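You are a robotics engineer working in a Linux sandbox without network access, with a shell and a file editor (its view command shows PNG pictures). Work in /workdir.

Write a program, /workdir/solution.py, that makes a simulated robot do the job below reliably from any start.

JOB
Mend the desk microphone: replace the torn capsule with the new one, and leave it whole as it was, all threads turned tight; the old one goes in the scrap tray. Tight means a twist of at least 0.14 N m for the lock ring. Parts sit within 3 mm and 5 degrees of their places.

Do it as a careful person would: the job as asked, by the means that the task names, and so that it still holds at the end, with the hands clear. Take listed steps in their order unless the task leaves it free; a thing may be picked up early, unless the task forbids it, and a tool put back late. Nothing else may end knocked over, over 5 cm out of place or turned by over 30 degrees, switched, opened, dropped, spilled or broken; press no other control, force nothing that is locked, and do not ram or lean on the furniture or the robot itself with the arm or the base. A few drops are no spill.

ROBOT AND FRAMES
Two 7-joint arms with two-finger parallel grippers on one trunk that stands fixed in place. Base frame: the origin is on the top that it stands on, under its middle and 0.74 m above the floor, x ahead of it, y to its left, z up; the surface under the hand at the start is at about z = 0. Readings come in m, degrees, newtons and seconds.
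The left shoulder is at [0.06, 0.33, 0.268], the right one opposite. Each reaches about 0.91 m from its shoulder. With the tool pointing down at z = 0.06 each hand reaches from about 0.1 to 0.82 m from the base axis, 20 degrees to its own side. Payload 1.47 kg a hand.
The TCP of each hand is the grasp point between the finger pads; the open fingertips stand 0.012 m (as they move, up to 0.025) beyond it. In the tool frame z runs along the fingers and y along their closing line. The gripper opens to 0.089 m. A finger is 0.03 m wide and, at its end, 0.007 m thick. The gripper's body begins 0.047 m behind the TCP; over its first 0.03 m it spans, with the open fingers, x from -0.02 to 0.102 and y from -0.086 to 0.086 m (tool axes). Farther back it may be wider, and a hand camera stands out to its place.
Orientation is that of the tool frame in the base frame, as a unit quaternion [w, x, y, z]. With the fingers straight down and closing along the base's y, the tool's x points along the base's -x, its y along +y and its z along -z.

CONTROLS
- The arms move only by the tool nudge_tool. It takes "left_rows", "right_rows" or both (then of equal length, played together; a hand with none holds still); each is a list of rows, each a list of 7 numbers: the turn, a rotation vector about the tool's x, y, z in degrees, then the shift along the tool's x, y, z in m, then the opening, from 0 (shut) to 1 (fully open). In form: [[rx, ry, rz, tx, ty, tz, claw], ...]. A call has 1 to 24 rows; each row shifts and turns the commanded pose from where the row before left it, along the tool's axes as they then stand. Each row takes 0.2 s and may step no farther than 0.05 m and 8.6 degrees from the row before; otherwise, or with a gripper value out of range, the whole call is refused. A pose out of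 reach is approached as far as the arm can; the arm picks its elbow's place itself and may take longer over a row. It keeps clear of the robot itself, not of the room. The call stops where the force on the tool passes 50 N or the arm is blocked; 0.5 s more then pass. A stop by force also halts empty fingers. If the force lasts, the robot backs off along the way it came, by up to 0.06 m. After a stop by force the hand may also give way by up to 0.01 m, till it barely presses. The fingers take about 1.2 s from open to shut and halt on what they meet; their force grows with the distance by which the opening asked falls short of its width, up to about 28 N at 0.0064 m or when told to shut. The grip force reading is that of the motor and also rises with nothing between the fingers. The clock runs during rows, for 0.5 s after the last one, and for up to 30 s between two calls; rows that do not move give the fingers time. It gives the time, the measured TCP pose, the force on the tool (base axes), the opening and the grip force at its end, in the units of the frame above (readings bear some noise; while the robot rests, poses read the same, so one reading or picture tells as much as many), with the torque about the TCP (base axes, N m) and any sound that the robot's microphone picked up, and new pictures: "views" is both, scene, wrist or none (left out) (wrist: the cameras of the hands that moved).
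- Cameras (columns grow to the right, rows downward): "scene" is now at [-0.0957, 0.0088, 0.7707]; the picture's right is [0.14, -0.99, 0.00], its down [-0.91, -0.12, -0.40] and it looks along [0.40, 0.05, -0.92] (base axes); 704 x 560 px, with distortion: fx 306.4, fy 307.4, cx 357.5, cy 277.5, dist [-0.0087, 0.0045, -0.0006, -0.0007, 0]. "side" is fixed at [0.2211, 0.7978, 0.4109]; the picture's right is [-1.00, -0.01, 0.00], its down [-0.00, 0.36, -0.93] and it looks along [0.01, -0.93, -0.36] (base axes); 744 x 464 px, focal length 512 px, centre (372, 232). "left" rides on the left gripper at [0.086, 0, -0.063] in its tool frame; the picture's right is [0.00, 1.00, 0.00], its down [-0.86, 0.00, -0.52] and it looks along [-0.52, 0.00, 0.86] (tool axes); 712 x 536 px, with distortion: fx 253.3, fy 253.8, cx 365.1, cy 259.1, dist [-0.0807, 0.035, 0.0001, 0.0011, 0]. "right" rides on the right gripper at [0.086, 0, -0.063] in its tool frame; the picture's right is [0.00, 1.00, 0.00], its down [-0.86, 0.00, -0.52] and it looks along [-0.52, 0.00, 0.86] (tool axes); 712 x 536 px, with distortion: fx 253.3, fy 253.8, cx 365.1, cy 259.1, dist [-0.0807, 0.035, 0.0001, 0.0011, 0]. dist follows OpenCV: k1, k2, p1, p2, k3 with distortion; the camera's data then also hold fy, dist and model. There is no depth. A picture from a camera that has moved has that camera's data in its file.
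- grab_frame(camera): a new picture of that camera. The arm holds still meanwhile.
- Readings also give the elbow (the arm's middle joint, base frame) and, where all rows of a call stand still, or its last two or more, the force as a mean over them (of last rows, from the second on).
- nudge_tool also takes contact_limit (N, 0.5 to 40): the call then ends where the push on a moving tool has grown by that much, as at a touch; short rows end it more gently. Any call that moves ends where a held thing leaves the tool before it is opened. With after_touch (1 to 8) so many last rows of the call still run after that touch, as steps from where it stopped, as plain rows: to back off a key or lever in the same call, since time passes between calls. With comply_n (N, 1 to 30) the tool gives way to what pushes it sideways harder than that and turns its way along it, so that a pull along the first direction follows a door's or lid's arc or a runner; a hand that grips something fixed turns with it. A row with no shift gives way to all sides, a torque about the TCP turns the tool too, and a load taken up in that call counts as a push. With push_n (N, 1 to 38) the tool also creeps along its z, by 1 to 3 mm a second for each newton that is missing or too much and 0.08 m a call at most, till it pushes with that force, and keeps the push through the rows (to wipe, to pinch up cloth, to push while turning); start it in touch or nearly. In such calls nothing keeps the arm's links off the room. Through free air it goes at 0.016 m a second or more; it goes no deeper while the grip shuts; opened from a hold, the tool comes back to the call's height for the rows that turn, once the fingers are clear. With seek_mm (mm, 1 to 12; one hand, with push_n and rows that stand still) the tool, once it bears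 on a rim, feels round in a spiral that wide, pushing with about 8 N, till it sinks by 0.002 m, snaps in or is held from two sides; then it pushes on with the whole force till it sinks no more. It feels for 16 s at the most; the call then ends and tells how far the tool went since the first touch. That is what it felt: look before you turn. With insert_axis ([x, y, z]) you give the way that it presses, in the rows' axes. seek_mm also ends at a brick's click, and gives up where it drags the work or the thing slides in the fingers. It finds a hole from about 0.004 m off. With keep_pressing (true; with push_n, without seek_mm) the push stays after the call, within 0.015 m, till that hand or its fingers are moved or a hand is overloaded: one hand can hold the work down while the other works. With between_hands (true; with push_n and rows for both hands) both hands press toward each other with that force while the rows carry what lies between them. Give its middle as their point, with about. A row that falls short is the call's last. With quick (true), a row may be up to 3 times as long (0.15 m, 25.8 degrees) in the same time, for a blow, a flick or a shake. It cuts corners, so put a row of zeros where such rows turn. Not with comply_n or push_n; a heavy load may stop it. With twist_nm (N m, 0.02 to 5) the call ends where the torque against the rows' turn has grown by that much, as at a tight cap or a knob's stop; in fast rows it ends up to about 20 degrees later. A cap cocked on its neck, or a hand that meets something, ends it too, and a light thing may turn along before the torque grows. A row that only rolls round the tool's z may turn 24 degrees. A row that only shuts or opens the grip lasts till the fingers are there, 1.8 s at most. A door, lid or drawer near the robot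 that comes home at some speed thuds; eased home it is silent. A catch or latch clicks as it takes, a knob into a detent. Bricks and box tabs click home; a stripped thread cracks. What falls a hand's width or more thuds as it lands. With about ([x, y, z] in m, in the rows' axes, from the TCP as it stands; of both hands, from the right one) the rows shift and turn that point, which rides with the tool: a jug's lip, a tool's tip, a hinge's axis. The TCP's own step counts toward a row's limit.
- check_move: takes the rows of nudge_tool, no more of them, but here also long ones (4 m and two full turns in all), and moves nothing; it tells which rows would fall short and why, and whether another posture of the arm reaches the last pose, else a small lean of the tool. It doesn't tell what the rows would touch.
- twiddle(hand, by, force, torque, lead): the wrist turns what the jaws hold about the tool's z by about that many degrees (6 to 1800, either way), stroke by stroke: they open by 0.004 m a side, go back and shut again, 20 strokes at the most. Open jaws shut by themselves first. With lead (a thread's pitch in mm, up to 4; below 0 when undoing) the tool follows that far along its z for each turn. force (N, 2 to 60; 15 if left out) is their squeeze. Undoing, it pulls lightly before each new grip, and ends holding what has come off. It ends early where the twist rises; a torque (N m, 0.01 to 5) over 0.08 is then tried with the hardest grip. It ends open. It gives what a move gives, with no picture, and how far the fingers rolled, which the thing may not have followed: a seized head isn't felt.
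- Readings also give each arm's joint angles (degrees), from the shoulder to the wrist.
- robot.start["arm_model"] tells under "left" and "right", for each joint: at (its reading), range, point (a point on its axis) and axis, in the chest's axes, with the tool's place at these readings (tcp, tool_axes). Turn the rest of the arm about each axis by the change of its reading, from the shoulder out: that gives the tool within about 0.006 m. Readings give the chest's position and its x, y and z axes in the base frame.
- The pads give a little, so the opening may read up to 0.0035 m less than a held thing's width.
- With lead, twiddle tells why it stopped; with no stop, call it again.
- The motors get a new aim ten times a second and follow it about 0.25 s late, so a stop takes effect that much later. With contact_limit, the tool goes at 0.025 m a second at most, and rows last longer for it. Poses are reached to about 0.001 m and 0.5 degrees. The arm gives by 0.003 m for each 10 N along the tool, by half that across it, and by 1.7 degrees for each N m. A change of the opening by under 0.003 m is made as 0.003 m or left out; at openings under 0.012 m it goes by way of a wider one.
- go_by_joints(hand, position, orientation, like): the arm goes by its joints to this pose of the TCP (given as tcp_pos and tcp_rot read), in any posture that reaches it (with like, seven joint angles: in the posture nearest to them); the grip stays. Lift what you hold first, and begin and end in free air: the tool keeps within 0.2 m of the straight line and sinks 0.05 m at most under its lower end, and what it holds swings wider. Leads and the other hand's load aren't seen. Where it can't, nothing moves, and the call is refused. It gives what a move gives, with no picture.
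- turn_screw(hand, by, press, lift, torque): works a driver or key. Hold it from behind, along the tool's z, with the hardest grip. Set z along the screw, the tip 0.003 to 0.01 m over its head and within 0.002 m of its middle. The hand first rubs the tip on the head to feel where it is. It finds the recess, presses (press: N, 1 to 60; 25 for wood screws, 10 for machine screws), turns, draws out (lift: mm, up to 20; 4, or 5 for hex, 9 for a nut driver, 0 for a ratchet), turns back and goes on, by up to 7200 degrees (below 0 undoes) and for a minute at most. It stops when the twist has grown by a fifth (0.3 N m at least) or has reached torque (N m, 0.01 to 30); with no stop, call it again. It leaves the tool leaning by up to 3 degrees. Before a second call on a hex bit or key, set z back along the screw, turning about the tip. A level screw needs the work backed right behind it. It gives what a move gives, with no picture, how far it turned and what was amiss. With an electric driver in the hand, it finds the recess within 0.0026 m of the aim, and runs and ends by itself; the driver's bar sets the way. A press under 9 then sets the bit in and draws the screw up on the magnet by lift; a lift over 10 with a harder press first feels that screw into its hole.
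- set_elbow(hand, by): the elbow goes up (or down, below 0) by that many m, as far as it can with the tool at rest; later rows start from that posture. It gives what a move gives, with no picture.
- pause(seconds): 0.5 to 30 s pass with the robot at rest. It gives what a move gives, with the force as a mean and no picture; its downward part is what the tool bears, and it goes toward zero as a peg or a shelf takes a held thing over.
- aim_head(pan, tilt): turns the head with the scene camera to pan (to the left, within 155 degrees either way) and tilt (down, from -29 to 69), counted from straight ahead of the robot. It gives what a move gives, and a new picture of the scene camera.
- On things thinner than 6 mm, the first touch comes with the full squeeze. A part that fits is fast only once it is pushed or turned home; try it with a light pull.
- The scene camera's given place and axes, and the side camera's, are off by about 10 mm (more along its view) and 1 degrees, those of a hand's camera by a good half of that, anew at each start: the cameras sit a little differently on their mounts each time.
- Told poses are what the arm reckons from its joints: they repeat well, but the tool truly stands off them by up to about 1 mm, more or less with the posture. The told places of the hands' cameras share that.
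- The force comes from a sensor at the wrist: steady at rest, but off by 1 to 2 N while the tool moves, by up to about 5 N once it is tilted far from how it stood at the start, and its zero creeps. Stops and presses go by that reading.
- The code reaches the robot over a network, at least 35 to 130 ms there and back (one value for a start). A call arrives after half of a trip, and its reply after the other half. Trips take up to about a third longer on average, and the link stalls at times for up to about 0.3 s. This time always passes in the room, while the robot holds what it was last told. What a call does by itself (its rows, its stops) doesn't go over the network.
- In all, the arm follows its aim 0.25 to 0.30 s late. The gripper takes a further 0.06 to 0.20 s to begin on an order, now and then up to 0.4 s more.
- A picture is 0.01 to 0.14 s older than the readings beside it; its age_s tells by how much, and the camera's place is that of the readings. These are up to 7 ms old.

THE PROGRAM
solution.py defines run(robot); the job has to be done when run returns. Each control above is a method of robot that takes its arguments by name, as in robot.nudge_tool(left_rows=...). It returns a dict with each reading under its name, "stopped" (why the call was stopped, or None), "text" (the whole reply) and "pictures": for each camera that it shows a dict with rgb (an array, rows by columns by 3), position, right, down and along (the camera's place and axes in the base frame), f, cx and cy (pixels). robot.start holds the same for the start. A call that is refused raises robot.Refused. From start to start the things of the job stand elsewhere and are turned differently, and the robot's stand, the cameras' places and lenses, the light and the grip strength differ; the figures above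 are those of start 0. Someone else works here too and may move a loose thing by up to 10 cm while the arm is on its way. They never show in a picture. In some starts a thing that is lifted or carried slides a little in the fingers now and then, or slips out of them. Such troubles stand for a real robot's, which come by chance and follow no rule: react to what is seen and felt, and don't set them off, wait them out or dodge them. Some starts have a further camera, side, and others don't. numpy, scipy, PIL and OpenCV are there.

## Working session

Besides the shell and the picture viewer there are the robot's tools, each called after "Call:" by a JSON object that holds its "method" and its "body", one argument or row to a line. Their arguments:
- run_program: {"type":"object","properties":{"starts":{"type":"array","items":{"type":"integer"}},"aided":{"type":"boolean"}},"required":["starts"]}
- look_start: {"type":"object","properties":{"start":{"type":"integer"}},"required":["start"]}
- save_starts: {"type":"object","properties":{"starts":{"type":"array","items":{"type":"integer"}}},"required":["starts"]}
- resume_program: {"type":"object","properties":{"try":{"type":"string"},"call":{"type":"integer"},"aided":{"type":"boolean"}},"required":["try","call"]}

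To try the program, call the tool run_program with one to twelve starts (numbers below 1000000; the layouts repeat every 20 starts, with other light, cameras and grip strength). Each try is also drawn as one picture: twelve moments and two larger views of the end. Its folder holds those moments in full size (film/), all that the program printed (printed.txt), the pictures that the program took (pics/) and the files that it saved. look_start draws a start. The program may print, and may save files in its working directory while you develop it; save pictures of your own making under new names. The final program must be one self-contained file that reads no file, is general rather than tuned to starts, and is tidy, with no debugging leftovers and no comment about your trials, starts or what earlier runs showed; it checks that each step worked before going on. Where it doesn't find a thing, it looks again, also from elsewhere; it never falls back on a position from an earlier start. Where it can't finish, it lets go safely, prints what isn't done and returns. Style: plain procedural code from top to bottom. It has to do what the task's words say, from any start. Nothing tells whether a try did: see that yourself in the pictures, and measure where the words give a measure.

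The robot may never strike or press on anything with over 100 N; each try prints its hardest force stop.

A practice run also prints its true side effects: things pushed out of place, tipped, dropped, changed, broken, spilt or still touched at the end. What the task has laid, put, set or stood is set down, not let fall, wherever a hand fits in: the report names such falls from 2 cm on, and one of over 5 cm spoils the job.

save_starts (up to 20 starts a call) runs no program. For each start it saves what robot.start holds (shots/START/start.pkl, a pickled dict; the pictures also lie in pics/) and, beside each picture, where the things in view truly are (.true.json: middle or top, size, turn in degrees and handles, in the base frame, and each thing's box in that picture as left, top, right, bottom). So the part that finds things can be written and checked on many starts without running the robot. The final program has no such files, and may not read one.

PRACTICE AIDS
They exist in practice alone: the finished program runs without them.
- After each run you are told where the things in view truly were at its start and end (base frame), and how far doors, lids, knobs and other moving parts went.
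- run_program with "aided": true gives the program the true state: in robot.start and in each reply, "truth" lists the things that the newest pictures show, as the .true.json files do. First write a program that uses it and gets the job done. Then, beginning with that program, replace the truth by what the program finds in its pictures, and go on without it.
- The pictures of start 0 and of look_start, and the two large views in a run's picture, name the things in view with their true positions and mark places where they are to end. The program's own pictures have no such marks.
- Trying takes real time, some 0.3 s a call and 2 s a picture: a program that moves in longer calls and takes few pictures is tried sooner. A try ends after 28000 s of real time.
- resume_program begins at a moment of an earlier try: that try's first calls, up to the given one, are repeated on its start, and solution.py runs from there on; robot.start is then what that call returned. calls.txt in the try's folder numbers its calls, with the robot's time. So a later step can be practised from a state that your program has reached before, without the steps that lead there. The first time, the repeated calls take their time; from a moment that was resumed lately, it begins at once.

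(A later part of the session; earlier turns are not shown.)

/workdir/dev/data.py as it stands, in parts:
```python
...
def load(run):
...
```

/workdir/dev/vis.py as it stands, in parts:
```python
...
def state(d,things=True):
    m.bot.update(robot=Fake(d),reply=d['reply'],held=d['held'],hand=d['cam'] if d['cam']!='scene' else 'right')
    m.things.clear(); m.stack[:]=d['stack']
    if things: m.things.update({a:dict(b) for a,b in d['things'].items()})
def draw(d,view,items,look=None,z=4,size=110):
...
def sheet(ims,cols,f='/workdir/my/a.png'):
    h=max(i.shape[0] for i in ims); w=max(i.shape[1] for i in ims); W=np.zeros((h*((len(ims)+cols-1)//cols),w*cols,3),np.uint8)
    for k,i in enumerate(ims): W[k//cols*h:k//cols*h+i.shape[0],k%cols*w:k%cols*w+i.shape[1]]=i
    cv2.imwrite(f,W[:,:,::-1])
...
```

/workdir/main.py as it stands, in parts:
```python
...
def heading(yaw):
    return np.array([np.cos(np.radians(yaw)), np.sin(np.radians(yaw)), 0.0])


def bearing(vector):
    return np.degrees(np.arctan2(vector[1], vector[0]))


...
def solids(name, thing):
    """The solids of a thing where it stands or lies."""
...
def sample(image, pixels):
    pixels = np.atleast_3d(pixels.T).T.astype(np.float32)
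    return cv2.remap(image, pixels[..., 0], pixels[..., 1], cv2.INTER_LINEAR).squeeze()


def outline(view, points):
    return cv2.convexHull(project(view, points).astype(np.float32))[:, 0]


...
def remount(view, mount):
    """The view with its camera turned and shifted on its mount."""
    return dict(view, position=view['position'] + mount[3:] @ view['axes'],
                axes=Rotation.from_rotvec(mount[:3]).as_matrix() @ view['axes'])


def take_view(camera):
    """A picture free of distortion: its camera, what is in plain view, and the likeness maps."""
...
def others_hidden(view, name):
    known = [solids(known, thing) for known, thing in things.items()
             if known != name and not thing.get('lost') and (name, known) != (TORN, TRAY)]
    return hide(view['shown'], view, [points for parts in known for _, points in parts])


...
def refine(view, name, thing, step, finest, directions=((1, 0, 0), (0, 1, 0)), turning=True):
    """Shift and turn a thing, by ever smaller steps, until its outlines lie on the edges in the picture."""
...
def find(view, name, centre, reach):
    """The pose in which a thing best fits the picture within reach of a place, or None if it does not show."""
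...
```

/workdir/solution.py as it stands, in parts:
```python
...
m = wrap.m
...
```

```bash
cd /workdir && cat dev/wrap.py dev/data.py dev/vis.py dev/mock.py dev/brief.py; cat /tmp/s.py; ls runs
```

```text
"""Development wrapper: logs calls, and can replace main's vision by the truth."""
import contextlib, sys, pickle, os, traceback, time, numpy as np
sys.path.insert(0, '/workdir')
import main as m
np.set_printoptions(precision=4, suppress=True, linewidth=200)
SAVE = True
class Proxy:
    def __init__(s, robot):
        s.robot = robot; s.start = robot.start; s.Refused = robot.Refused; s.n = 0; s.truth = {}; s.tag = ''
    def __getattr__(s, name):
        def f(**k):
            fr = [x.name for x in traceback.extract_stack()[:-1] if x.filename.endswith('main.py') and x.name not in ('act', 'nudge', 'run', 'stay')]
            try:
                r = getattr(s.robot, name)(**k)
            except s.robot.Refused as e:
                s.n += 1; print(s.n, 'REFUSED', name, '>'.join(fr), str(e)[:200]); raise
            s.n += 1
            h = k.get('hand') or ('left' if 'left_rows' in k else 'right' if 'right_rows' in k else m.bot['hand'])
            o = {a: b for a, b in k.items() if a not in ('left_rows', 'right_rows', 'hand', 'position', 'orientation', 'like')}
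            if h + '_tcp_pos' in r:
                snd = [l for l in r['text'].split('\n') if 'heard' in l]
                w, x, y, z = r[h + '_tcp_rot']; R = m.Rotation.from_quat([x, y, z, w]).as_matrix()
                print(f"{s.n} [{r['clock']:.0f}] {h[0]} {'>'.join(fr[-4:])} {' '.join(f'{a}={b}' for a, b in o.items())} p={np.array(r[h+'_tcp_pos'])} y={m.yaw_of(R):.0f} F={r[h+'_contact_force']} Tz={r[h+'_wrist_torque'][2]} op={r[h+'_opening']}",
                      ('STOP ' + r['stopped'].split('): ')[-1][:60]) if r['stopped'] else '', *snd, 'SHORT' if 'short' in r['text'] else '')
            if 'truth' in r and r.get('pictures'):
                s.truth = {t['name']: {'centre': t.get('top'), 'tilt': 0, 'foot_top_z': 0, **t} for t in r['truth']}
            if SAVE and r.get('pictures'):
                for cam, pic in r['pictures'].items():
                    meta = dict(cam=cam, call=s.n, where=fr, truth=r.get('truth'), stack=list(m.stack), held=m.bot['held'], things={a: dict(b) for a, b in m.things.items()},
                                reply={a: b for a, b in {**m.bot['reply'], **r}.items() if a not in ('pictures', 'truth')}, pic={a: b for a, b in pic.items() if a != 'rgb'}, tag=s.tag)
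                    pickle.dump(meta, open(f'meta_{s.n + 1:03d}_{cam}.pkl', 'wb'))
            return r
        return f

def from_truth(name, t):
    c = m.at_height(t['centre'], 0)
    if name == m.LEAFLET:
        return dict(pos=c - m.heading(t['yaw'] + 90) * t['size'][1] / 2, yaw=t['yaw'])
    if name in (m.MIC, m.TRAY):
        return dict(pos=c, yaw=t['yaw'])
    if 45 < t['tilt'] < 135:
        u = t['yaw'] - 90
        return dict(pos=c, yaw=u, lying=True)
    return dict(pos=c, yaw=t['yaw'], lying=False)
def show(name):
    t = m.bot['robot'].truth.get(name)
    print('    TRUTH', name, t and (t['centre'], 'yaw', t['yaw'], 'tilt', t['tilt'], t['foot_top_z']))
def t_look_round():
    m.act('aim_head', pan=0, tilt=66)
    T = m.bot['robot'].truth
    import layouts
    L = min((layouts.truth(i) for i in range(20)), key=lambda L: np.linalg.norm(np.array(L[m.MIC]['centre']) - T[m.MIC]['centre']))
    T = {**L, **T}
    for n in (m.MIC, m.TRAY, m.LEAFLET, m.NEW):
        show(n); m.things[n] = from_truth(n, T[n])
def t_measure(name):
    m.bot['robot'].tag = name
    m.bot['robot'].grab_frame(camera=m.bot['hand']); show(name)
    if m.bot['held']:
        t = m.bot['robot'].truth.get(m.bot['held']['name']); p, R = m.pose()
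        if t: print('    HELD', t['name'], 'centre in tool', 1000 * R.T @ (t['centre'] - p), 'tilt', t['tilt'], 'yaw-hand', round(t['yaw'] - m.yaw_of(R)))
    if name not in m.bot['robot'].truth:
        raise m.lost(name, 'not seen')
    new = from_truth(name, m.bot['robot'].truth[name])
    if name == m.MIC or name in (m.RING, m.GRILLE, m.SCREEN) and not new['lying']: new['yaw'] = m.things[name]['yaw']
    elif name in m.CAPSULES and not new['lying']: new['yaw'] += 180 * round((m.things[name]['yaw'] - new['yaw']) / 180)
    m.things[name] = new
def t_measure_blade():
    m.bot['robot'].tag = 'blade'
    m.bot['robot'].grab_frame(camera=m.bot['hand']); show(m.MIC)
    m.things[m.MIC]['yaw'] = m.bot['robot'].truth[m.MIC]['yaw'] + (np.random.choice([-5, 5]) if m.TORN in m.stack else 0)
def t_search(name):
    m.bot['robot'].tag = 'search ' + name
    m.bot['robot'].grab_frame(camera=m.bot['hand']); show(name)
    for h in (m.bot['hand'], m.other(m.bot['hand'])): m.rest(h)
    m.bot['working'] = None
    m.bot['robot'].grab_frame(camera='scene'); show(name)
    t = m.bot['robot'].truth.get(name)
    if name in m.stack: m.stack.remove(name)
    if name in m.PARTS and (t is None or t['foot_top_z'][0] > 0.05): m.stack.append(name); del m.things[name]
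    else: m.things[name] = from_truth(name, t)
    m.use(m.bot['fitter'])
def t_calibrate():
    hand = m.bot['hand']; m.bot['mounts'][hand] = 0
    middle = m.yaws_for(hand, m.things[m.MIC]['pos'])[0]
    for turn, height in ((-120, .3), (-120, m.HOVER), (0, m.HOVER), (0, .3), (120, .3), (120, m.HOVER)):
        m.fly_over(m.things[m.MIC]['pos'], height, [middle + turn + d for d in (0, -25, 25, -50, 50)]); t_measure(m.MIC)
def pull_capsule():
    m.things[m.MIC]['yaw'] = m.yaw_of(m.pose()[1])
    for limit in (7, 11, 15, 18, 21):
        if not m.nudge([[0, 0, 0, 0, 0, -0.001]] * 16, contact_limit=limit): print('PULL below', limit); return
    raise m.Trouble('the capsule does not come off')
def aided(*names):
    for n in names: setattr(m, n, globals()['t_' + n])
def run(robot, log='log.txt'):
    t0 = time.process_time()
    P = Proxy(robot); out = sys.stdout
    with open(log, 'w', buffering=1) as f, contextlib.redirect_stdout(f):
        try:
            m.run(P)
        except Exception:
            traceback.print_exc(file=sys.stdout)
        print('END calls', P.n, 'clock %.0f' % m.bot['reply']['clock'], 'cpu %.0f' % (time.process_time() - t0))
    L = [l.rstrip()[:150] for l in open(log) if l.strip() and not l[0].isdigit() and not l.startswith(('    TRUTH', '    HELD', '    SEEN'))]
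    print('\n'.join(L[-8:]))
import glob, pickle, cv2, os, numpy as np
def load(run):
    metas = sorted(glob.glob(f'{run}/meta_*.pkl'), key=lambda f: int(f.split('_')[-2]))
    pics = [f for f in sorted(glob.glob(f'{run}/pics/*.png'), key=lambda f: int(os.path.basename(f).split('_')[0])) if not os.path.basename(f).startswith('000')]
    out = []
    for a, b in zip(metas, pics):
        d = pickle.load(open(a, 'rb')); assert d['cam'] in b, (a, b)
        d['file'] = b; d['pic']['rgb'] = cv2.imread(b)[:, :, ::-1].copy()
        d['T'] = {t['name']: {'centre': t.get('top'), 'tilt': 0, **t} for t in d['truth'] or []}
        out.append(d)
    return out
"""Offline harness: replay saved pictures through main's vision."""
import sys,glob,pickle,time; sys.path.insert(0,'/workdir/dev'); import data,layouts,wrap,numpy as np,cv2; m=layouts.m
class Fake:
    def __init__(s,d): s.d=d
    def grab_frame(s,camera): return {'pictures':{camera:s.d['pic']}}
_L={}
def layout(run):
    i=int(run.split('start')[-1])%20
    if i not in _L: _L[i]=layouts.truth(i)
    return _L[i]
layouts.setup(0); m.bot.update(mounts={},failed=[])
def state(d,things=True):
    m.bot.update(robot=Fake(d),reply=d['reply'],held=d['held'],hand=d['cam'] if d['cam']!='scene' else 'right')
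    m.things.clear(); m.stack[:]=d['stack']
    if things: m.things.update({a:dict(b) for a,b in d['things'].items()})
def draw(d,view,items,look=None,z=4,size=110):
    p=d['pic']; K=np.array([[p['f'],0,p['cx']],[0,p['fy'],p['cy']],[0,0,1]])
    im=cv2.undistort(p['rgb'],K,np.array(p['dist']))
    if look: im=cv2.cvtColor((255*view[look]).astype(np.uint8),cv2.COLOR_GRAY2RGB)
    im=(im*(.6+.4*view['shown'][...,None])).astype(np.uint8)
    o=np.zeros(2,int)
    if size:
        c=m.project(view,np.vstack([p for _,p in m.solids(*items[0])][-1]).mean(0)); o=np.clip((c-size/2).astype(int),0,np.array(im.shape[1::-1])-size); im=im[o[1]:o[1]+size,o[0]:o[0]+size]
    im=cv2.resize(im,None,fx=z,fy=z,interpolation=cv2.INTER_CUBIC)
    for n,t in items:
        for look,pts in m.solids(n,t): cv2.polylines(im,[((m.outline(view,pts)-o+.5)*z-.5).round().astype(np.int32)],True,(0,255,255) if look else (255,0,255),1)
    return im
def sheet(ims,cols,f='/workdir/my/a.png'):
    h=max(i.shape[0] for i in ims); w=max(i.shape[1] for i in ims); W=np.zeros((h*((len(ims)+cols-1)//cols),w*cols,3),np.uint8)
    for k,i in enumerate(ims): W[k//cols*h:k//cols*h+i.shape[0],k%cols*w:k%cols*w+i.shape[1]]=i
    cv2.imwrite(f,W[:,:,::-1])
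def err(n,t,T):
    g=wrap.from_truth(n,T); per=180 if n in (m.TRAY,m.MIC) or n in m.CAPSULES and not g['lying'] else 360
    return 1000*(t['pos']-g['pos'])[:2], ((t['yaw'] or 0)-g['yaw']+per/2)%per-per/2, g.get('lying',False)==t.get('lying',False)
"""Kinematic mock of the robot, to test the planning logic offline."""
import sys, pickle, io, contextlib, numpy as np
sys.path.insert(0, '/workdir'); sys.path.insert(0, '/workdir/dev')
import main as m, layouts, wrap
from scipy.spatial.transform import Rotation as Rot
class Mock:
    class Refused(Exception): pass
    def __init__(s, i):
        s.start = pickle.load(open(f'/workdir/shots/{i}/start.pkl', 'rb')); s.T = layouts.truth(i)
        if m.TRAY not in s.T: s.T[m.TRAY] = dict(name=m.TRAY, centre=[.225, .23, .013], yaw=-90, tilt=0, size=[.12, .09, .025], foot_top_z=[0, .025])
        s.q = {h: np.array(s.start[h + '_joint angles']) for h in m.SIDE}; s.op = {h: .089 for h in m.SIDE}
        s.mic = m.at_height(s.T[m.MIC]['centre'], 0); s.clock = 0; s.held = None; s.angle = 1080; s.fast = False; s.tz = 0; s.heard = ''
        Z = lambda a: Rot.from_euler('z', a, degrees=True).as_matrix()
        s.obj = {n: [s.mic + [0, 0, m.PARTS[n]['seat']], Z(s.T[m.MIC]['yaw'])] for n in (m.RING, m.GRILLE, m.SCREEN, m.TORN)}
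        R = Z(s.T[m.NEW]['yaw']) @ Rot.from_euler('x', 90, degrees=True).as_matrix()
        s.obj[m.NEW] = [np.array(s.T[m.NEW]['centre']) - .019 * R[:, 2], R]
    def pose(s, h): return m.chain(h, s.q[h])[2:]
    def reply(s, stopped=None, pics=False):
        r = dict(stopped=stopped, text=s.heard, clock=s.clock); s.heard = ''
        for h in m.SIDE:
            p, R = s.pose(h); x, y, z, w = Rot.from_matrix(R).as_quat()
            r.update({h + '_tcp_pos': p, h + '_tcp_rot': [w, x, y, z], h + '_contact_force': [0, 0, 0], h + '_wrist_torque': [0, 0, s.tz], h + '_opening': s.op[h], h + '_joint angles': s.q[h]})
        if pics:
            r['pictures'] = {'x': {}}; T = [s.T[n] for n in (m.MIC, m.TRAY, m.LEAFLET)]
            for n, (f, R) in s.obj.items():
                T.append(dict(name=n, centre=f + R[:, 2] * m.PARTS[n]['height'] / 2, yaw=m.bearing(R[:, 0]), tilt=np.degrees(np.arccos(np.clip(R[2, 2], -1, 1))), foot_top_z=[f[2], 0]))
            r['truth'] = T
        return r
    def carry(s, h):
        if s.held:
            n, f, R0 = s.held; p, R = s.pose(h); s.obj[n] = [p + R @ f, R @ R0]
    def go_by_joints(s, hand, position, orientation, like):
        s.clock += 2; s.q[hand] = np.array(like); s.carry(hand); return s.reply()
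    def grab_frame(s, camera): return s.reply(pics=True)
    def aim_head(s, pan, tilt): return s.reply(pics=True)
    def nudge_tool(s, left_rows=None, right_rows=None, contact_limit=None, twist_nm=None, push_n=None, **k):
        h = 'left' if left_rows else 'right'; s.clock += .6
        for row in left_rows or right_rows:
            if np.linalg.norm(row[3:6]) > .05 or np.linalg.norm(row[:3]) > (24 if not any(row[:2]) else 8.6): raise s.Refused('long row')
            s.clock += max(.2, np.linalg.norm(row[3:6]) / .025 if contact_limit else 0)
            p, R = s.pose(h)
            if row[6] == 0 and not s.held and s.op[h] > 0:
                s.clock += 1; s.op[h] = 0
                c = [(np.linalg.norm(f + R0[:, 2] * m.PARTS[n]['height'] / 2 - p - .012 * R[:, 2]), n) for n, (f, R0) in s.obj.items()]
                c = [(-m.PARTS[n]['width'], n) for d, n in c if d < .03]
                if c:
                    n = min(c)[1]; f, R0 = s.obj[n]; s.held = (n, R.T @ (f - p), R.T @ R0)
                    s.op[h] = .012 if n in (m.NEW, m.TORN) and abs(R0[:, 1] @ R[:, 1]) > .7 else m.PARTS[n]['height'] if abs(R0[:, 2] @ R[:, 1]) > .7 else m.PARTS[n]['width']
            elif row[6] > 0:
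                s.held = None; s.op[h] = row[6] * .089; s.tz = 0
            n = s.held and s.held[0]; on = n and np.linalg.norm((s.obj[n][0] - s.mic)[:2]) < .01 and s.obj[n][0][2] < .102
            if on and n == m.NEW and push_n and push_n > 20: s.fast = True; s.heard = 'heard: snap'
            if on and n == m.RING:
                s.angle = max(0, s.angle + row[2]); s.tz = max(0, (s.angle - 1050) * .008)
                if twist_nm and s.tz > twist_nm: s.angle = 1060; return s.reply('twist')
            if on and contact_limit and row[5] < 0 and (n == m.RING and s.angle > 0 or n == m.NEW and s.fast): return s.reply('force')
            p1 = p + R @ row[3:6]; R1 = R @ Rot.from_rotvec(row[:3], degrees=True).as_matrix(); stop = None
            if n and contact_limit and p1[2] < p[2]:
                f, R0 = s.obj[n]; low = f[2] - (m.PARTS[n]['width'] / 2 if n not in (m.NEW, m.TORN) else .006) * (abs(R0[2, 2]) < .5)
                floor = m.PARTS[n]['seat'] + (.003 if n == m.RING else 0) if np.linalg.norm((f - s.mic)[:2]) < .01 else 0
                if low + p1[2] - p[2] < floor: p1[2] = p[2] + floor - low; stop = 'force'
            if not n and contact_limit and s.op[h] == 0:
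                top = max(f[2] + m.PARTS[k]['height'] for k, (f, _) in s.obj.items()) + m.fingertip(0)
                if p1[2] < top: p1[2] = top; stop = 'force'
            q = m.posture(h, p1, R1, s.q[h])
            if q is None: print('MOCK out of reach', p1, s.q[h]); return s.reply('blocked')
            for _ in range(2):
                pts, ax, pn, Rn = m.chain(h, q); e = np.r_[p1 - pn, .2 * Rot.from_matrix(R1 @ Rn.T).as_rotvec()]
                J = np.vstack([np.cross(ax, pn - pts).T, .2 * ax.T]); q = q + np.degrees(J.T @ np.linalg.solve(J @ J.T + 1e-6 * np.eye(6), e))
            s.q[h] = q; s.carry(h)
            if stop: return s.reply(stop)
        return s.reply()
if __name__ == '__main__':
    wrap.SAVE = False; wrap.aided('look_round', 'measure', 'search', 'calibrate', 'measure_blade')
    for i in map(int, sys.argv[1:]):
        print(i, end=' '); wrap.run(Mock(i), f'/tmp/mock{i}.txt')
import sys, re
for run in sys.argv[1:]:
    print('==', run)
    for l in open(run + '/log.txt'):
        l = re.sub(r' +', ' ', l.rstrip()).replace('the force on the tool changed by as much as was asked; the c', 'force').replace('hover_over_microphone', 'hom').replace('take_from_table', 'tft')
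        if (not l[:1].isdigit() and not l.startswith(' TRUTH')) or re.search('REFUSED|SHORT|seek_mm|heard|is_seated>move contact|put_on>move contact|pull_capsule|put_down>move contact', l) or ('STOP' in l and not re.search('holds_fast|twist|contact_limit=(7|11|15|18)', l)):
            print(l[:190])
import sys; sys.path.insert(0,'dev'); from vis import *
ims=[]
for r in sorted(glob.glob('runs/02[5689]_*')):
    d=data.load(r)[0]; state(d,False); t0=time.time(); v=m.take_view('scene'); T={**layout(r),**d['T']}; o=r[5:]
    for n in (m.LEAFLET,m.MIC,m.TRAY,m.NEW):
        t=m.things[n]=m.find(v,n,m.WORK_MIDDLE,m.WORK_REACH); e=err(n,t,T[n])
        o+=' | %4.0f %4.0f %4.0f %s %.2f'%(*e[0],e[1]*(n!=m.MIC),'' if e[2] else 'LY',t['score'])
    print(o,'%.1fs'%(time.time()-t0)); ims.append(draw(d,v,list(m.things.items()),z=1,size=0)[60:440,100:620])
sheet(ims[:9],3)
002_start0
003_start0
004_start0
005_start0
006_start0
007_start0
008_start0
009_start0
010_start0
011_start0
012_start0
013_start0
014_start0
015_start0
016_start0
017_start0
018_start0
019_start0
020_start0
021_start0
025_start0
026_start10
026_start7
026_start8
027_start2
028_start20
028_start21
028_start22
028_start23
028_start24
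028_start25
028_start26
028_start27
028_start28
028_start29
029_start30
029_start31
029_start32
029_start33
029_start34
029_start35
029_start36
029_start37
029_start38
029_start39
```

```bash
cd /workdir && cat > /tmp/l.py <<'E'
import sys; sys.path.insert(0,'dev'); from vis import *
for r in ['runs/028_start20','runs/029_start35','runs/025_start0','runs/026_start8']:
    print(r)
    for k,d in enumerate(data.load(r)):
        h=d['cam']; p=d['reply'].get(h+'_tcp_pos')
        print(' ',k,h,d['tag'],d['where'][-3:],p,len(d['stack']),d['held'] and d['held']['name'])
E
python3 /tmp/l.py
```

```text
runs/028_start20
  0 scene  ['attempt', 'survey'] None 4 None
  1 right microphone body ['attempt', 'choose_fitter', 'use'] [0.2053, 0.066, 0.2994] 4 None
  2 right microphone body ['attempt', 'choose_fitter', 'use'] [0.206, 0.0659, 0.2151] 4 None
  3 right microphone body ['attempt', 'choose_fitter', 'use'] [0.2061, 0.066, 0.2151] 4 None
  4 right microphone body ['attempt', 'choose_fitter', 'use'] [0.2062, 0.0655, 0.3003] 4 None
  5 right microphone body ['attempt', 'choose_fitter', 'use'] [0.2056, 0.0657, 0.2999] 4 None
  6 right microphone body ['attempt', 'choose_fitter', 'use'] [0.2056, 0.0658, 0.2151] 4 None
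  7 right new capsule ['attempt', 'look_at'] [0.2642, -0.2734, 0.2144] 4 None
  8 right scrap tray ['attempt', 'look_at'] [0.2238, 0.2805, 0.2151] 4 None
runs/029_start35
  0 scene  ['attempt', 'survey'] None 4 None
  1 right microphone body ['attempt', 'choose_fitter', 'use'] [0.2412, -0.0189, 0.3001] 4 None
  2 right microphone body ['attempt', 'choose_fitter', 'use'] [0.2404, -0.0195, 0.2154] 4 None
  3 right microphone body ['attempt', 'choose_fitter', 'use'] [0.2411, -0.0195, 0.2147] 4 None
  4 right microphone body ['attempt', 'choose_fitter', 'use'] [0.2411, -0.0188, 0.3001] 4 None
  5 right microphone body ['attempt', 'choose_fitter', 'use'] [0.2416, -0.0188, 0.2999] 4 None
  6 right microphone body ['attempt', 'choose_fitter', 'use'] [0.2406, -0.0194, 0.2156] 4 None
  7 right new capsule ['attempt', 'look_at'] [0.1199, -0.2096, 0.2144] 4 None
  8 right scrap tray ['attempt', 'look_at'] [0.2256, 0.2297, 0.2159] 4 None
runs/025_start0
  0 scene  [] None 4 None
  1 right microphone body [] [0.2061, 0.066, 0.2146] 4 None
  2 right microphone body [] [0.2056, 0.0661, 0.2151] 4 None
  3 right microphone body [] [0.2057, 0.0661, 0.2148] 4 None
  4 right microphone body [] [0.2058, 0.0661, 0.2146] 4 None
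  5 right microphone body [] [0.2058, 0.0661, 0.2146] 4 None
  6 left new capsule ['make_ready', 'take_from_table'] [0.2641, -0.2775, 0.094] 4 None
  7 left new capsule ['make_ready', 'look_from_above'] [0.1694, -0.1802, 0.2146] 4 None
  8 left new capsule ['make_ready', 'take_from_table'] [0.1705, -0.1793, 0.0928] 4 None
  9 left new capsule ['make_ready', 'look_from_above'] [0.2003, -0.089, 0.2158] 4 None
  10 right microphone body ['take_off', 'reach_for', 'hover_over_microphone'] [0.2058, 0.0663, 0.2145] 4 None
  11 right microphone body ['take_off', 'reach_for', 'hover_over_microphone'] [0.2065, 0.0662, 0.2149] 3 None
  12 right microphone body ['take_off', 'reach_for', 'hover_over_microphone'] [0.2056, 0.066, 0.2154] 2 None
  13 right microphone body ['take_off', 'reach_for', 'hover_over_microphone'] [0.206, 0.0667, 0.2149] 1 None
  14 right scrap tray ['scrap', 'look_from_above'] [0.2249, 0.2801, 0.2144] 0 torn capsule
  15 right new capsule ['fit', 'take_from_table'] [0.2, -0.0902, 0.1027] 0 None
  16 right microphone body ['fit', 'put_on', 'hover_over_microphone'] [0.206, 0.0658, 0.2148] 0 new capsule
  17 right pop screen ['fit', 'take_from_table'] [0.3493, -0.2705, 0.115] 1 None
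  18 right microphone body ['fit', 'put_on', 'hover_over_microphone'] [0.2055, 0.0633, 0.2148] 1 pop screen
  19 right mesh grille ['fit', 'take_from_table'] [0.2898, -0.1497, 0.131] 2 None
  20 right microphone body ['fit', 'put_on', 'hover_over_microphone'] [0.2046, 0.064, 0.2146] 2 mesh grille
  21 right microphone body ['fit', 'put_on', 'hover_over_microphone'] [0.2049, 0.064, 0.2149] 2 mesh grille
  22 right microphone body ['fit', 'put_on', 'hover_over_microphone'] [0.2051, 0.0645, 0.215] 2 mesh grille
  23 right microphone body ['fit', 'put_on', 'hover_over_microphone'] [0.2046, 0.0638, 0.2149] 2 mesh grille
  24 right lock ring ['fit', 'take_from_table'] [0.0808, 0.1501, 0.0814] 3 None
  25 right microphone body ['fit', 'put_on', 'hover_over_microphone'] [0.2053, 0.0645, 0.2153] 3 lock ring
runs/026_start8
  0 scene  [] None 4 None
  1 right microphone body ['choose_fitter', 'use'] [0.0739, 0.1637, 0.2993] 4 None
  2 right microphone body ['choose_fitter', 'use'] [0.0744, 0.1636, 0.2147] 4 None
  3 right microphone body ['choose_fitter', 'use'] [0.0737, 0.1639, 0.2146] 4 None
  4 right microphone body ['choose_fitter', 'use'] [0.0737, 0.1633, 0.3] 4 None
  5 right microphone body ['choose_fitter', 'use'] [0.0741, 0.1639, 0.2993] 4 None
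  6 right microphone body ['choose_fitter', 'use'] [0.0738, 0.164, 0.2147] 4 None
  7 right new capsule ['make_ready', 'take_from_table'] [0.1313, -0.0055, 0.0928] 4 None
  8 right new capsule ['make_ready', 'take_from_table'] [0.2005, 0.0301, 0.0933] 4 None
  9 right new capsule ['make_ready', 'look_at'] [0.2003, 0.0301, 0.2154] 4 None
  10 right microphone body ['take_off', 'reach_for', 'hover_over_microphone'] [0.0738, 0.1642, 0.2148] 4 None
  11 right microphone body ['take_off', 'reach_for', 'hover_over_microphone'] [0.0735, 0.1641, 0.2153] 3 None
  12 right microphone body ['take_off', 'reach_for', 'hover_over_microphone'] [0.0734, 0.1639, 0.2146] 2 None
  13 right microphone body ['take_off', 'reach_for', 'hover_over_microphone'] [0.0736, 0.1638, 0.2146] 1 None
  14 right blade ['take_off', 'reach_for', 'hover_over_microphone'] [0.0751, 0.1646, 0.176] 1 None
  15 left microphone body ['scrap', 'use'] [0.0739, 0.1635, 0.2998] 0 None
  16 left microphone body ['scrap', 'use'] [0.074, 0.1636, 0.215] 0 None
  17 left microphone body ['scrap', 'use'] [0.074, 0.1632, 0.2154] 0 None
  18 left microphone body ['scrap', 'use'] [0.0741, 0.163, 0.3003] 0 None
  19 left microphone body ['scrap', 'use'] [0.0742, 0.1627, 0.2998] 0 None
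  20 left microphone body ['scrap', 'use'] [0.074, 0.163, 0.2151] 0 None
  21 left torn capsule ['scrap', 'take_from_table'] [0.1105, 0.0297, 0.1026] 0 None
  22 left scrap tray ['scrap', 'look_at'] [0.2244, 0.4298, 0.2147] 0 torn capsule
  23 left scrap tray ['scrap', 'look_at'] [0.225, 0.4305, 0.2151] 0 None
  24 right new capsule ['fit', 'take_from_table'] [0.2003, 0.0299, 0.103] 0 None
  25 right microphone body ['fit', 'put_on', 'hover_over_microphone'] [0.0739, 0.1634, 0.2151] 0 new capsule
  26 right blade ['fit', 'put_on', 'hover_over_microphone'] [0.0739, 0.163, 0.1749] 0 new capsule
  27 right pop screen ['fit', 'take_from_table'] [0.2899, 0.1494, 0.1147] 1 None
  28 right microphone body ['fit', 'put_on', 'hover_over_microphone'] [0.0735, 0.1633, 0.2147] 1 pop screen
  29 right mesh grille ['fit', 'take_from_table'] [0.2005, 0.1202, 0.1302] 2 None
  30 right microphone body ['fit', 'put_on', 'hover_over_microphone'] [0.0734, 0.1633, 0.2151] 2 mesh grille
  31 right lock ring ['fit', 'take_from_table'] [0.2005, 0.2406, 0.0811] 3 None
  32 right microphone body ['fit', 'put_on', 'hover_over_microphone'] [0.0737, 0.1632, 0.2148] 3 lock ring
```

```bash
cd /workdir && cat > /tmp/c.py <<'E'
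import sys; sys.path.insert(0,'dev'); from vis import *
ims=[]
for r in sorted(glob.glob('runs/02[89]_*')):
    D=data.load(r); o=r[5:]
    for d in D[1:7]:
        state(d); t0=time.time(); v=m.take_view(d['cam'])
        t=m.find(v,m.MIC,m.things[m.MIC]['pos'],0.12); e=err(m.MIC,t,d['T'][m.MIC])
        o+=' | %5.1f %5.1f %.2f'%(*e[0],t['score'])
        if r.endswith('20') : ims.append(draw(d,v,[(m.MIC,t)],z=2,size=240))
    print(o,'%.1fs'%(time.time()-t0))
sheet(ims,3)
E
python3 /tmp/c.py
```

```text
028_start20 |   0.7  -1.4 0.29 |   1.3  -1.3 0.31 |  -1.8   2.2 0.34 |  -2.2   1.9 0.32 |  -3.5  -2.3 0.34 |  -3.5  -3.1 0.35 0.1s
028_start21 |   2.2   4.1 0.28 |   1.9   4.3 0.29 |  -7.6   0.6 0.28 |  -7.8   0.7 0.27 |   0.3  -6.8 0.34 |   0.6  -5.3 0.34 0.1s
028_start22 |  -6.9  -2.4 0.30 |  -6.3  -2.6 0.31 |   4.1  -2.3 0.31 |   5.1  -2.7 0.30 |  -0.2   7.3 0.34 |  -0.7   6.7 0.35 0.1s
028_start23 |  -0.7   5.8 0.30 |  -0.5   5.8 0.31 |  -4.1  -2.5 0.32 |  -4.5  -3.1 0.30 |   4.7  -1.6 0.36 |   4.4  -1.0 0.36 0.1s
028_start24 |  -2.1  -1.5 0.35 |  -2.2  -0.8 0.37 |   1.4  -0.5 0.31 |   1.9   0.8 0.30 |  -2.1   2.7 0.30 |  -1.2   2.8 0.32 0.1s
028_start25 |   0.8  -3.1 0.29 |   0.5  -2.5 0.30 |   0.2  -0.5 0.29 |   0.8  -0.1 0.29 |  -2.0  -1.2 0.36 |  -1.2  -1.1 0.37 0.1s
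028_start26 |   5.8   5.1 0.28 |   5.4   4.9 0.28 |  -9.9   0.9 0.28 | -11.2   1.0 0.27 |   1.1 -11.5 0.33 |   1.9 -10.2 0.34 0.1s
028_start27 |   1.9  -3.6 0.29 |   2.0  -2.4 0.30 |   1.3   2.1 0.30 |   2.0   2.6 0.30 |  -3.0   0.2 0.35 |  -1.8  -0.3 0.35 0.1s
028_start28 |   5.2  -3.6 0.32 |   4.1  -3.1 0.33 |   2.3   2.9 0.34 |   2.6   4.2 0.32 |  -6.7  -5.4 0.38 |  -6.1  -4.6 0.40 0.1s
028_start29 |   3.3   1.9 0.30 |   2.8   1.5 0.30 |  -2.0   0.1 0.31 |  -2.6   0.5 0.28 |   1.2  -3.5 0.33 |   1.1  -3.2 0.35 0.1s
029_start30 |  -5.4   5.4 0.33 |  -5.1   4.6 0.33 |  -6.5  -7.2 0.28 |  -5.5  -7.5 0.29 |   5.9  -1.2 0.26 |   3.9  -0.2 0.24 0.1s
029_start31 |  -9.8  -6.5 0.23 |  -1.9  -7.5 0.24 |   7.2  -1.4 0.20 |   9.4  -1.3 0.22 |  -2.0  11.5 0.30 |  -0.6   7.7 0.23 0.1s
029_start32 |   1.0   3.4 0.29 |   0.0   2.9 0.31 |  -3.6  -2.5 0.31 |  -4.3  -1.7 0.31 |   4.2  -2.0 0.34 |   3.5  -0.4 0.34 0.1s
029_start33 |  -1.1   7.3 0.32 |  -0.1   7.2 0.33 |  -1.6  -6.1 0.33 |  -3.0  -6.4 0.30 |   7.4  -0.2 0.34 |   6.8   0.8 0.35 0.1s
029_start34 |   1.7   4.4 0.29 |   0.4   4.3 0.30 |  -1.6  -2.8 0.30 |  -1.9  -1.9 0.29 |   5.5  -1.6 0.35 |   5.6  -0.6 0.37 0.1s
029_start35 |  -0.1   1.4 0.28 |  -0.8   0.6 0.28 |  -3.1   0.9 0.29 |  -3.4   0.7 0.27 |  -0.9  -1.6 0.34 |  -1.2  -1.1 0.34 0.1s
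029_start36 |   6.8   6.8 0.31 |   5.8   6.8 0.31 |  -6.0   1.2 0.30 |  -6.0   1.9 0.30 |   4.8  -6.8 0.38 |   4.7  -6.0 0.37 0.1s
029_start37 |  -1.8   5.3 0.30 |  -1.7   4.8 0.31 |  -5.2  -3.2 0.31 |  -5.7  -3.3 0.29 |   3.8  -2.2 0.33 |   3.4  -2.1 0.34 0.1s
029_start38 |  -0.5  -5.0 0.26 |  -0.6  -4.5 0.28 |   3.6   0.5 0.30 |   3.7   1.1 0.29 |  -3.3   1.9 0.33 |  -2.7   1.9 0.34 0.1s
029_start39 |   2.1  10.9 0.28 |   1.9  10.3 0.30 |  -2.2  -7.7 0.28 |  -4.5  -7.8 0.29 |  10.2  -4.9 0.30 |   9.0  -4.4 0.29 0.1s
```

View /workdir/my/a.png

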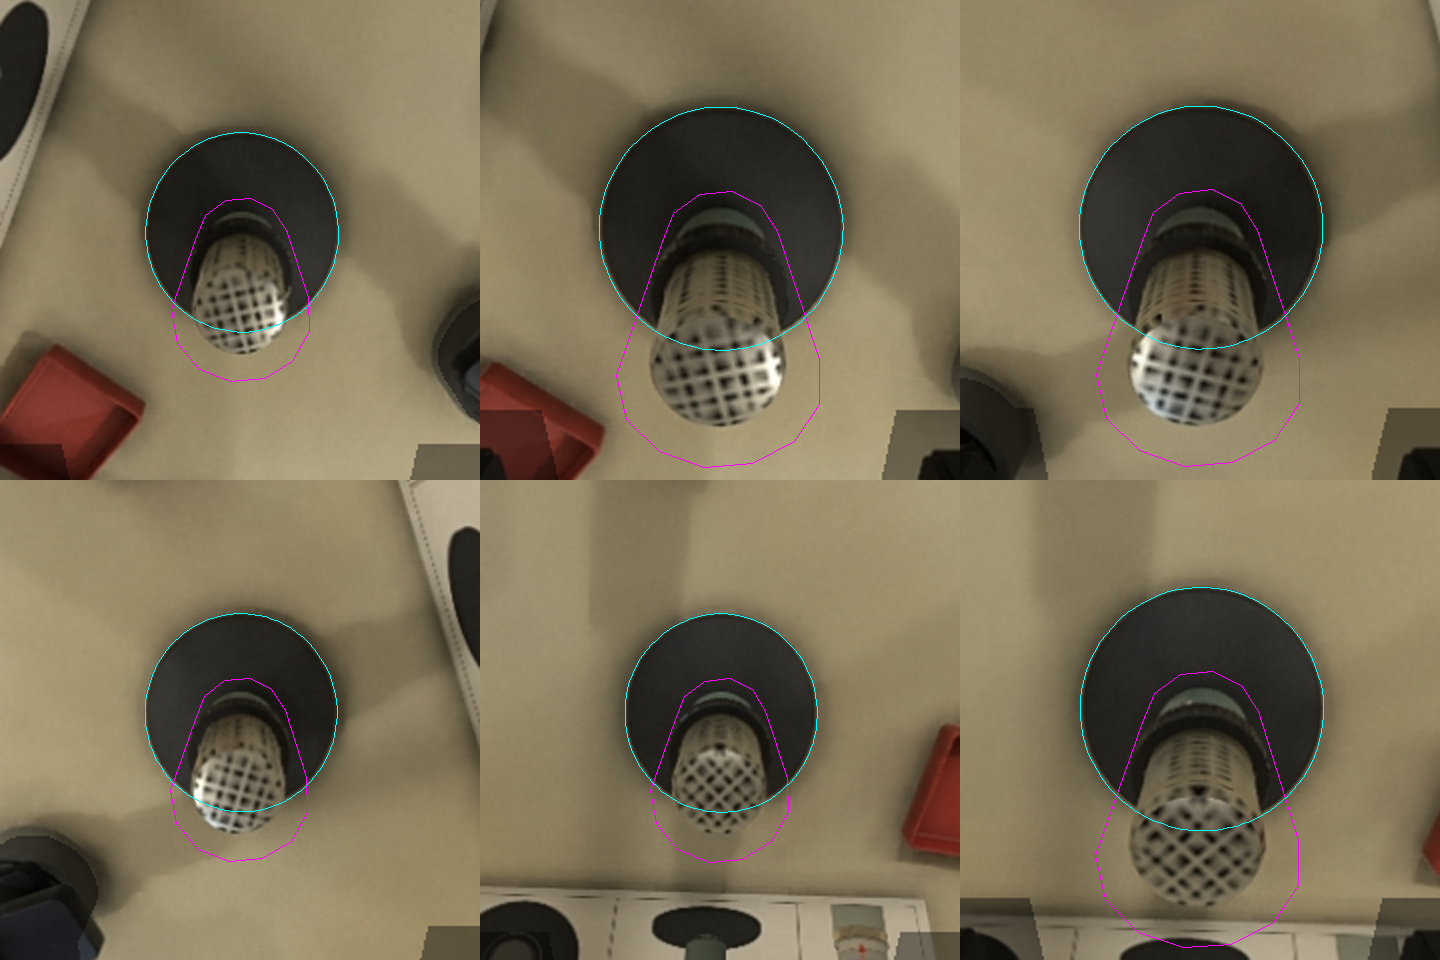

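```bash
cd /workdir && cat > /tmp/c2.py <<'E'
import sys; sys.path.insert(0,'dev'); from vis import *
from scipy.optimize import least_squares
def sight(d):
    state(d); v=m.take_view(d['cam'])
    t=m.find(v,m.MIC,m.things[m.MIC]['pos'],0.12)
    ray=t['pos']-v['position']; ray/=np.linalg.norm(ray)
    v2=dict(v,shown=m.others_hidden(v,m.MIC))
    t=m.refine(v2,m.MIC,t,0.002,0.03,[(1,0,0),(0,1,0),4*ray],False)
    return v,t
def solve(S,sd=0.003):
    def misfit(x):
        out=[x[:3]/0.01,x[3:6]/0.004]
        for v,t in S:
            seen=v['axes']@(t['pos']-v['position'])
            w=m.remount(v,x[:6]); want=w['axes']@(np.r_[x[6:8],0]-w['position'])
            out.append((seen[:2]/seen[2]-want[:2]/want[2])*want[2]/0.0004)
            out.append([(seen[2]-want[2])/sd])
        return np.concatenate(out)
    r=least_squares(misfit,np.r_[np.zeros(6),S[0][1]['pos'][:2]],x_scale=0.01)
    return r.x,r.fun[6:].reshape(-1,3)
def calib(D,sd=0.003):
    m.bot['mounts']={}
    S=[sight(d) for d in D]
    return solve(S,sd)+(S,)
if __name__=='__main__':
  for r in sorted(glob.glob('runs/02[689]_*')):
    D=data.load(r); o=r[5:]
    x,res,S=calib(D[1:7])
    T=D[1]['T'][m.MIC]
    print(o,'rot',np.degrees(x[:3]).round(1),'sh',(1000*x[3:6]).round(1),'mic err',(1000*(x[6:]-T['centre'][:2])).round(1),'res lat %.2f %.2f'%(.4*np.abs(res[:,:2]).max(),.4*res[:,:2].std()),'z',np.array([1000*t['pos'][2] for v,t in S]).round(1))
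E
python3 /tmp/c2.py
```

```text
026_start10 rot [0.4 0.4 0.2] sh [-0.4 -0.1  6. ] mic err [0.6 0.5] res lat 0.24 0.11 z [3.9 4.8 4.8 5.4 5.9 5.8]
026_start7 rot [-0.1  0.   0.1] sh [ 1.3 -1.8 -5.2] mic err [-1.   1.8] res lat 0.23 0.13 z [-3.9 -3.8 -3.8 -3.9 -4.4 -4. ]
026_start8 rot [0.3 0.1 0.1] sh [ 0.5 -5.6  7. ] mic err [ 0.7 -0.2] res lat 0.24 0.17 z [9.  9.4 9.6 9.7 7.8 8.8]
028_start20 rot [-0.1  0.1  0.2] sh [ 2.5  4.  -2.2] mic err [-1.8 -0.6] res lat 0.18 0.12 z [-3.9 -4.1 -3.8 -3.9 -4.6 -4.3]
028_start21 rot [ 0.1 -0.4 -0.1] sh [ 3.3 -3.7  2. ] mic err [-1.6 -0.4] res lat 0.42 0.23 z [3.9 3.8 3.8 4.4 2.4 3.8]
028_start22 rot [-0.3  0.4  0.1] sh [-4.1 -2.1  4.3] mic err [-0.7  0.6] res lat 0.18 0.11 z [5.8 5.7 6.  6.3 5.1 4.8]
028_start23 rot [-0.3 -0.2 -0. ] sh [ 1.8 -2.4 -1.8] mic err [-0.1  0.6] res lat 0.42 0.21 z [ 0.  -0.2  0.2  0.  -0.2 -0.2]
028_start24 rot [-0.3 -0.3 -0.2] sh [0.1 2.1 2. ] mic err [-0.7  0.6] res lat 0.28 0.16 z [1.  1.  1.9 1.5 1.9 1.4]
028_start25 rot [0.3 0.  0. ] sh [ 0.1 -2.4  3.8] mic err [-0.1 -1.5] res lat 0.28 0.17 z [4.6 3.8 4.5 5.4 3.9 3.6]
028_start26 rot [ 0.1 -0.7 -0.2] sh [ 5.4 -2.8  3.3] mic err [-0.9 -1.5] res lat 0.47 0.28 z [4.6 4.3 4.5 4.9 4.4 4.8]
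028_start27 rot [0.6 0.2 0.2] sh [ 1.  -3.1  4.9] mic err [ 0.4 -0.3] res lat 0.29 0.13 z [5.4 5.5 5.5 5.9 4.1 5.3]
028_start28 rot [ 0.6 -0.2 -0.1] sh [-0.3  2.   1.5] mic err [-1.6 -1.1] res lat 0.34 0.19 z [-0.7 -0.5 -1.2  0.  -0.7 -1. ]
028_start29 rot [-0.  -0.3 -0.2] sh [ 1.  -1.   1.2] mic err [ 0.6 -0.5] res lat 0.25 0.17 z [2.4 1.9 1.9 1.9 1.  1. ]
029_start30 rot [0.3 0.2 0. ] sh [-3.2 -0.5  9. ] mic err [-1.4 -1.2] res lat 0.31 0.16 z [7.8 8.2 8.4 8.8 8.8 9.1]
029_start31 rot [0.1 0.7 0.3] sh [-5.  -3.9 15.7] mic err [1.1 1.3] res lat 1.48 0.62 z [15.6 24.3 15.3 16.1 14.6 14.8]
029_start32 rot [ 0.5 -0.4 -0.6] sh [ 0.5 -5.  -0.2] mic err [ 0.2 -0.7] res lat 0.33 0.17 z [2.2 2.1 2.2 2.  1.9 2.4]
029_start33 rot [ 0.  -0.5 -0.4] sh [ -2.   -2.8 -10.3] mic err [ 0.2 -0.6] res lat 1.42 0.61 z [-10.4 -10.9   0.   -9.9 -10.7 -10.4]
029_start34 rot [ 0.3 -0.4 -0.2] sh [ 0.4 -5.8  0.5] mic err [1.7 0.2] res lat 0.23 0.13 z [3.4 2.9 2.9 3.6 1.9 2.6]
029_start35 rot [-0.2 -0.3 -0.1] sh [-0.2 -2.   5.4] mic err [-1.2  0.2] res lat 0.24 0.13 z [6.8 6.2 6.7 7.3 5.8 6.2]
029_start36 rot [-0.  -0.2  0.1] sh [ 6.  -3.9  0.4] mic err [2.  0.8] res lat 0.92 0.38 z [1.7 7.6 1.  1.9 0.5 1. ]
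029_start37 rot [-0.3 -0.1 -0. ] sh [ 0.6 -2.2 -3.4] mic err [-1.3 -0.1] res lat 0.12 0.07 z [-1.  -1.4 -1.2 -1.9 -2.2 -1.9]
029_start38 rot [ 0.3  0.1 -0. ] sh [-2.3  0.7  1. ] mic err [ 0.  -0.7] res lat 0.22 0.10 z [0.  0.  0.  0.2 0.  0. ]
029_start39 rot [-0.5  0.3  0.2] sh [  2.5   0.6 -16.8] mic err [ 0.1 -0.6] res lat 2.08 1.22 z [-20.9 -14.5 -11.9  -5.3 -24.9 -19.4]
```

```bash
cd /workdir && sed -i 's/t=m.refine(v2,m.MIC,t,0.002,0.03,\[(1,0,0),(0,1,0),4\*ray\],False)/t=m.refine(v2,m.MIC,t,0.004,0.02,[(1,0,0),(0,1,0),3*ray],False)/' /tmp/c2.py && python3 /tmp/c2.py
cat > /tmp/c3.py <<'E'
import sys; sys.path.insert(0,'dev'); sys.path.insert(0,'/tmp'); from vis import *; from c2 import *
# radial offset of the max gradient round the base outline, by image angle
for r in ['runs/028_start20','runs/029_start36','runs/028_start21','runs/029_start34']:
    D=data.load(r); x,res,S=calib(D[1:7])
    for v,t in S[1:3]+S[5:]:
        pts=m.solids(m.MIC,t)[1][1]; c=m.outline(v,pts); mid=c.mean(0); o=[]
        for a in range(0,360,20):
            d=m.heading(a)[:2]; rr=np.arange(20,90,.05)
            inside=[cv2.pointPolygonTest(c,tuple(map(float,mid+k*d)),False)>0 for k in rr]; r0=rr[np.argmin(inside)]
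            s=np.arange(-4,4.01,.1); g=0
            for da in (-3,0,3):
                dd=m.heading(a+da)[:2]; g=g+m.sample(v['dark'],mid+np.outer(r0+s-.7,dd))-m.sample(v['dark'],mid+np.outer(r0+s+.7,dd))
            o.append(s[g.argmax()])
        print(r[5:],'%4.0f'%m.bearing(-v['axes'][1]),' '.join('%4.1f'%k for k in o))
E
python3 /tmp/c3.py
```

```text
026_start10 rot [0.4 0.4 0.2] sh [-0.1 -0.1  6. ] mic err [0.6 0.5] res lat 0.29 0.13 z [4.  4.9 5.2 5.7 5.3 5.4]
026_start7 rot [ 0.1 -0.4 -0.3] sh [-1.9 -3.5 -3.6] mic err [-0.7  1.4] res lat 1.60 0.70 z [-3.6 -3.6  6.9 -4.  -4.4 -4.1]
026_start8 rot [0.2 0.6 0.5] sh [ 3.3 -5.6  9.6] mic err [ 1.3 -0.5] res lat 2.07 0.84 z [ 9.2  9.4  9.7 25.6  8.2  8.6]
028_start20 rot [-0.7  0.1  0.1] sh [2.5 6.2 2.5] mic err [-1.3 -0.5] res lat 2.05 1.02 z [ 8.  -4.1 -3.8  9.5 -4.4 -4.3]
028_start21 rot [ 0.1 -0.4 -0.1] sh [ 3.1 -3.6  2. ] mic err [-1.6 -0.4] res lat 0.44 0.24 z [3.6 3.8 3.9 4.5 2.6 3.6]
028_start22 rot [-0.3  0.4  0.1] sh [-3.9 -1.9  4.4] mic err [-0.7  0.6] res lat 0.21 0.12 z [5.5 5.7 6.1 6.6 5.8 4.7]
028_start23 rot [-0.2 -0.1 -0. ] sh [ 1.8 -2.6 -1.8] mic err [-0.1  0.6] res lat 0.42 0.20 z [ 0.  -0.1  0.4  0.2 -0.2  0. ]
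028_start24 rot [-0.2 -0.7 -0.5] sh [-3.   0.8  3.5] mic err [-0.6  0.1] res lat 1.45 0.63 z [ 0.7  0.9  1.4  1.5  2.  11.5]
028_start25 rot [ 0.3  0.  -0. ] sh [-0.1 -2.5  3.9] mic err [-0.1 -1.5] res lat 0.30 0.20 z [4.7 3.9 4.6 5.8 3.7 4. ]
028_start26 rot [ 0.1 -0.7 -0.2] sh [ 5.5 -2.9  3.3] mic err [-0.9 -1.5] res lat 0.48 0.29 z [4.6 4.3 4.5 5.  4.4 4.8]
028_start27 rot [0.5 0.2 0.2] sh [ 1.1 -3.   5.1] mic err [ 0.4 -0.3] res lat 0.25 0.15 z [5.5 5.7 5.6 6.6 4.3 5.4]
028_start28 rot [ 0.6 -0.3  0. ] sh [-0.7  1.2  5.1] mic err [-1.1 -1.1] res lat 2.70 1.14 z [-0.5  9.4  8.6  0.  -1.  -1.1]
028_start29 rot [-0.1 -0.3 -0.2] sh [ 1.1 -0.9  1.4] mic err [ 0.6 -0.5] res lat 0.27 0.16 z [2.6 2.1 1.6 2.7 1.1 1.5]
029_start30 rot [-0.1  0.7  0.4] sh [-0.9  0.5 11.5] mic err [-1.3 -1.7] res lat 1.72 0.78 z [ 8.1  8.1  8.5  9.2 21.9  9. ]
029_start31 rot [ 0.1  0.4 -0.1] sh [-7.9 -3.2 14.1] mic err [0.7 1. ] res lat 0.24 0.13 z [15.  15.2 15.6 15.7 14.5 14.8]
029_start32 rot [ 1.2 -1.  -0.3] sh [-2.7 -9.6 -1.1] mic err [ 0.5 -1.3] res lat 1.96 0.84 z [ 2.4  2.1 16.7  1.9  2.6  2.7]
029_start33 rot [-0.1 -0.2 -0.1] sh [  1.   -1.6 -11.8] mic err [-0.1 -0.2] res lat 0.14 0.08 z [-10.6 -10.7 -10.1  -9.8 -10.5 -10.5]
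029_start34 rot [ 0.3 -0.4 -0.2] sh [ 0.3 -5.9  0.5] mic err [1.7 0.3] res lat 0.22 0.13 z [2.9 2.9 3.  3.5 2.5 2.9]
029_start35 rot [-0.2 -0.3 -0.1] sh [-0.2 -1.8  5.3] mic err [-1.2  0.2] res lat 0.25 0.14 z [6.6 6.3 6.6 7.1 5.8 5.9]
029_start36 rot [ 0.1 -0.9 -0.5] sh [ 0.6 -4.9  0.8] mic err [2.1 0.3] res lat 1.51 0.64 z [ 1.5  1.1 12.1  1.8  0.   0.7]
029_start37 rot [-0.3 -0.1 -0. ] sh [ 0.7 -2.2 -3.4] mic err [-1.3 -0.1] res lat 0.13 0.06 z [-1.2 -1.4 -1.4 -1.8 -2.2 -2. ]
029_start38 rot [ 0.3  0.1 -0. ] sh [-2.4  0.7  1.1] mic err [ 0.  -0.7] res lat 0.20 0.09 z [ 0.3  0.   0.3  0.4 -0.4  0. ]
029_start39 rot [-0.6  0.6  0.5] sh [  5.6   3.  -19.9] mic err [-0.3  0. ] res lat 1.60 0.94 z [-23.1 -13.9 -24.3 -10.2 -24.5 -24.2]
028_start20  -50  0.1 -0.3 -0.2 -0.1  1.1 -1.3  1.3  0.0  0.1  0.0 -0.3  0.0 -0.2 -0.1 -0.4 -0.2  0.2  0.0
028_start20   70  4.0 -0.5  0.2 -0.2 -0.2  2.0 -1.7 -0.2 -0.2 -0.2 -0.1 -0.1 -0.1 -0.1 -0.4 -0.3  0.0 -0.2
028_start20 -170  0.0  0.0  0.0  0.6  3.3 -3.7  4.0 -0.3 -0.1  0.0 -0.2  0.0  0.1  0.0 -0.1 -0.3 -0.1 -0.1
029_start36  -65  0.0 -0.1  0.0  0.3  4.0 -2.9  1.3 -0.1  0.0 -0.3 -0.1 -0.2 -0.3 -0.2 -0.2  0.1  0.2  0.1
029_start36   55  0.1 -4.0 -4.0 -3.9  2.2  0.8 -2.8 -0.8 -0.2  0.1  0.2  0.1 -0.6 -1.9 -3.0  4.0  1.1  0.8
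029_start36  175 -0.4 -0.2 -0.2  0.5 -2.7 -4.0  2.2  0.2  0.1  0.0 -0.3  0.0  0.1 -0.3 -0.1  0.1 -0.2 -0.2
028_start21  -58 -0.2 -0.3  0.1  0.3 -0.9  4.0  1.1  0.0 -0.2 -0.1 -0.3  0.0  4.0 -0.3  3.5 -0.3  0.0 -0.2
028_start21   62  0.0 -0.4 -0.3  0.5 -2.7  2.7  1.7  0.1 -0.1 -0.2 -0.3 -0.1 -0.4 -0.2 -0.3  0.2  0.3  0.0
028_start21 -178 -0.2 -0.4 -0.1  0.4 -4.0 -1.8  0.9  0.0  0.0  0.0 -0.3 -0.3 -0.1 -0.1 -0.1 -0.2  0.0 -0.1
029_start34  -40 -0.1 -0.3 -0.3  1.4 -1.9  0.3  1.0 -0.1 -0.1  0.5 -0.1 -0.1 -0.2  4.0  4.0  3.0  0.1  0.0
029_start34   79  0.0 -0.1 -0.4  1.0  4.0 -3.5  1.8 -0.3  0.0  0.0 -0.4 -0.4 -0.5 -0.5  2.4  4.0  0.2 -0.2
029_start34 -160 -0.1 -0.1 -0.3  1.2 -4.0  0.9  1.0  0.0 -0.1 -0.3 -0.2 -0.1 -0.2 -0.1  0.0  0.2  0.2 -0.2
```

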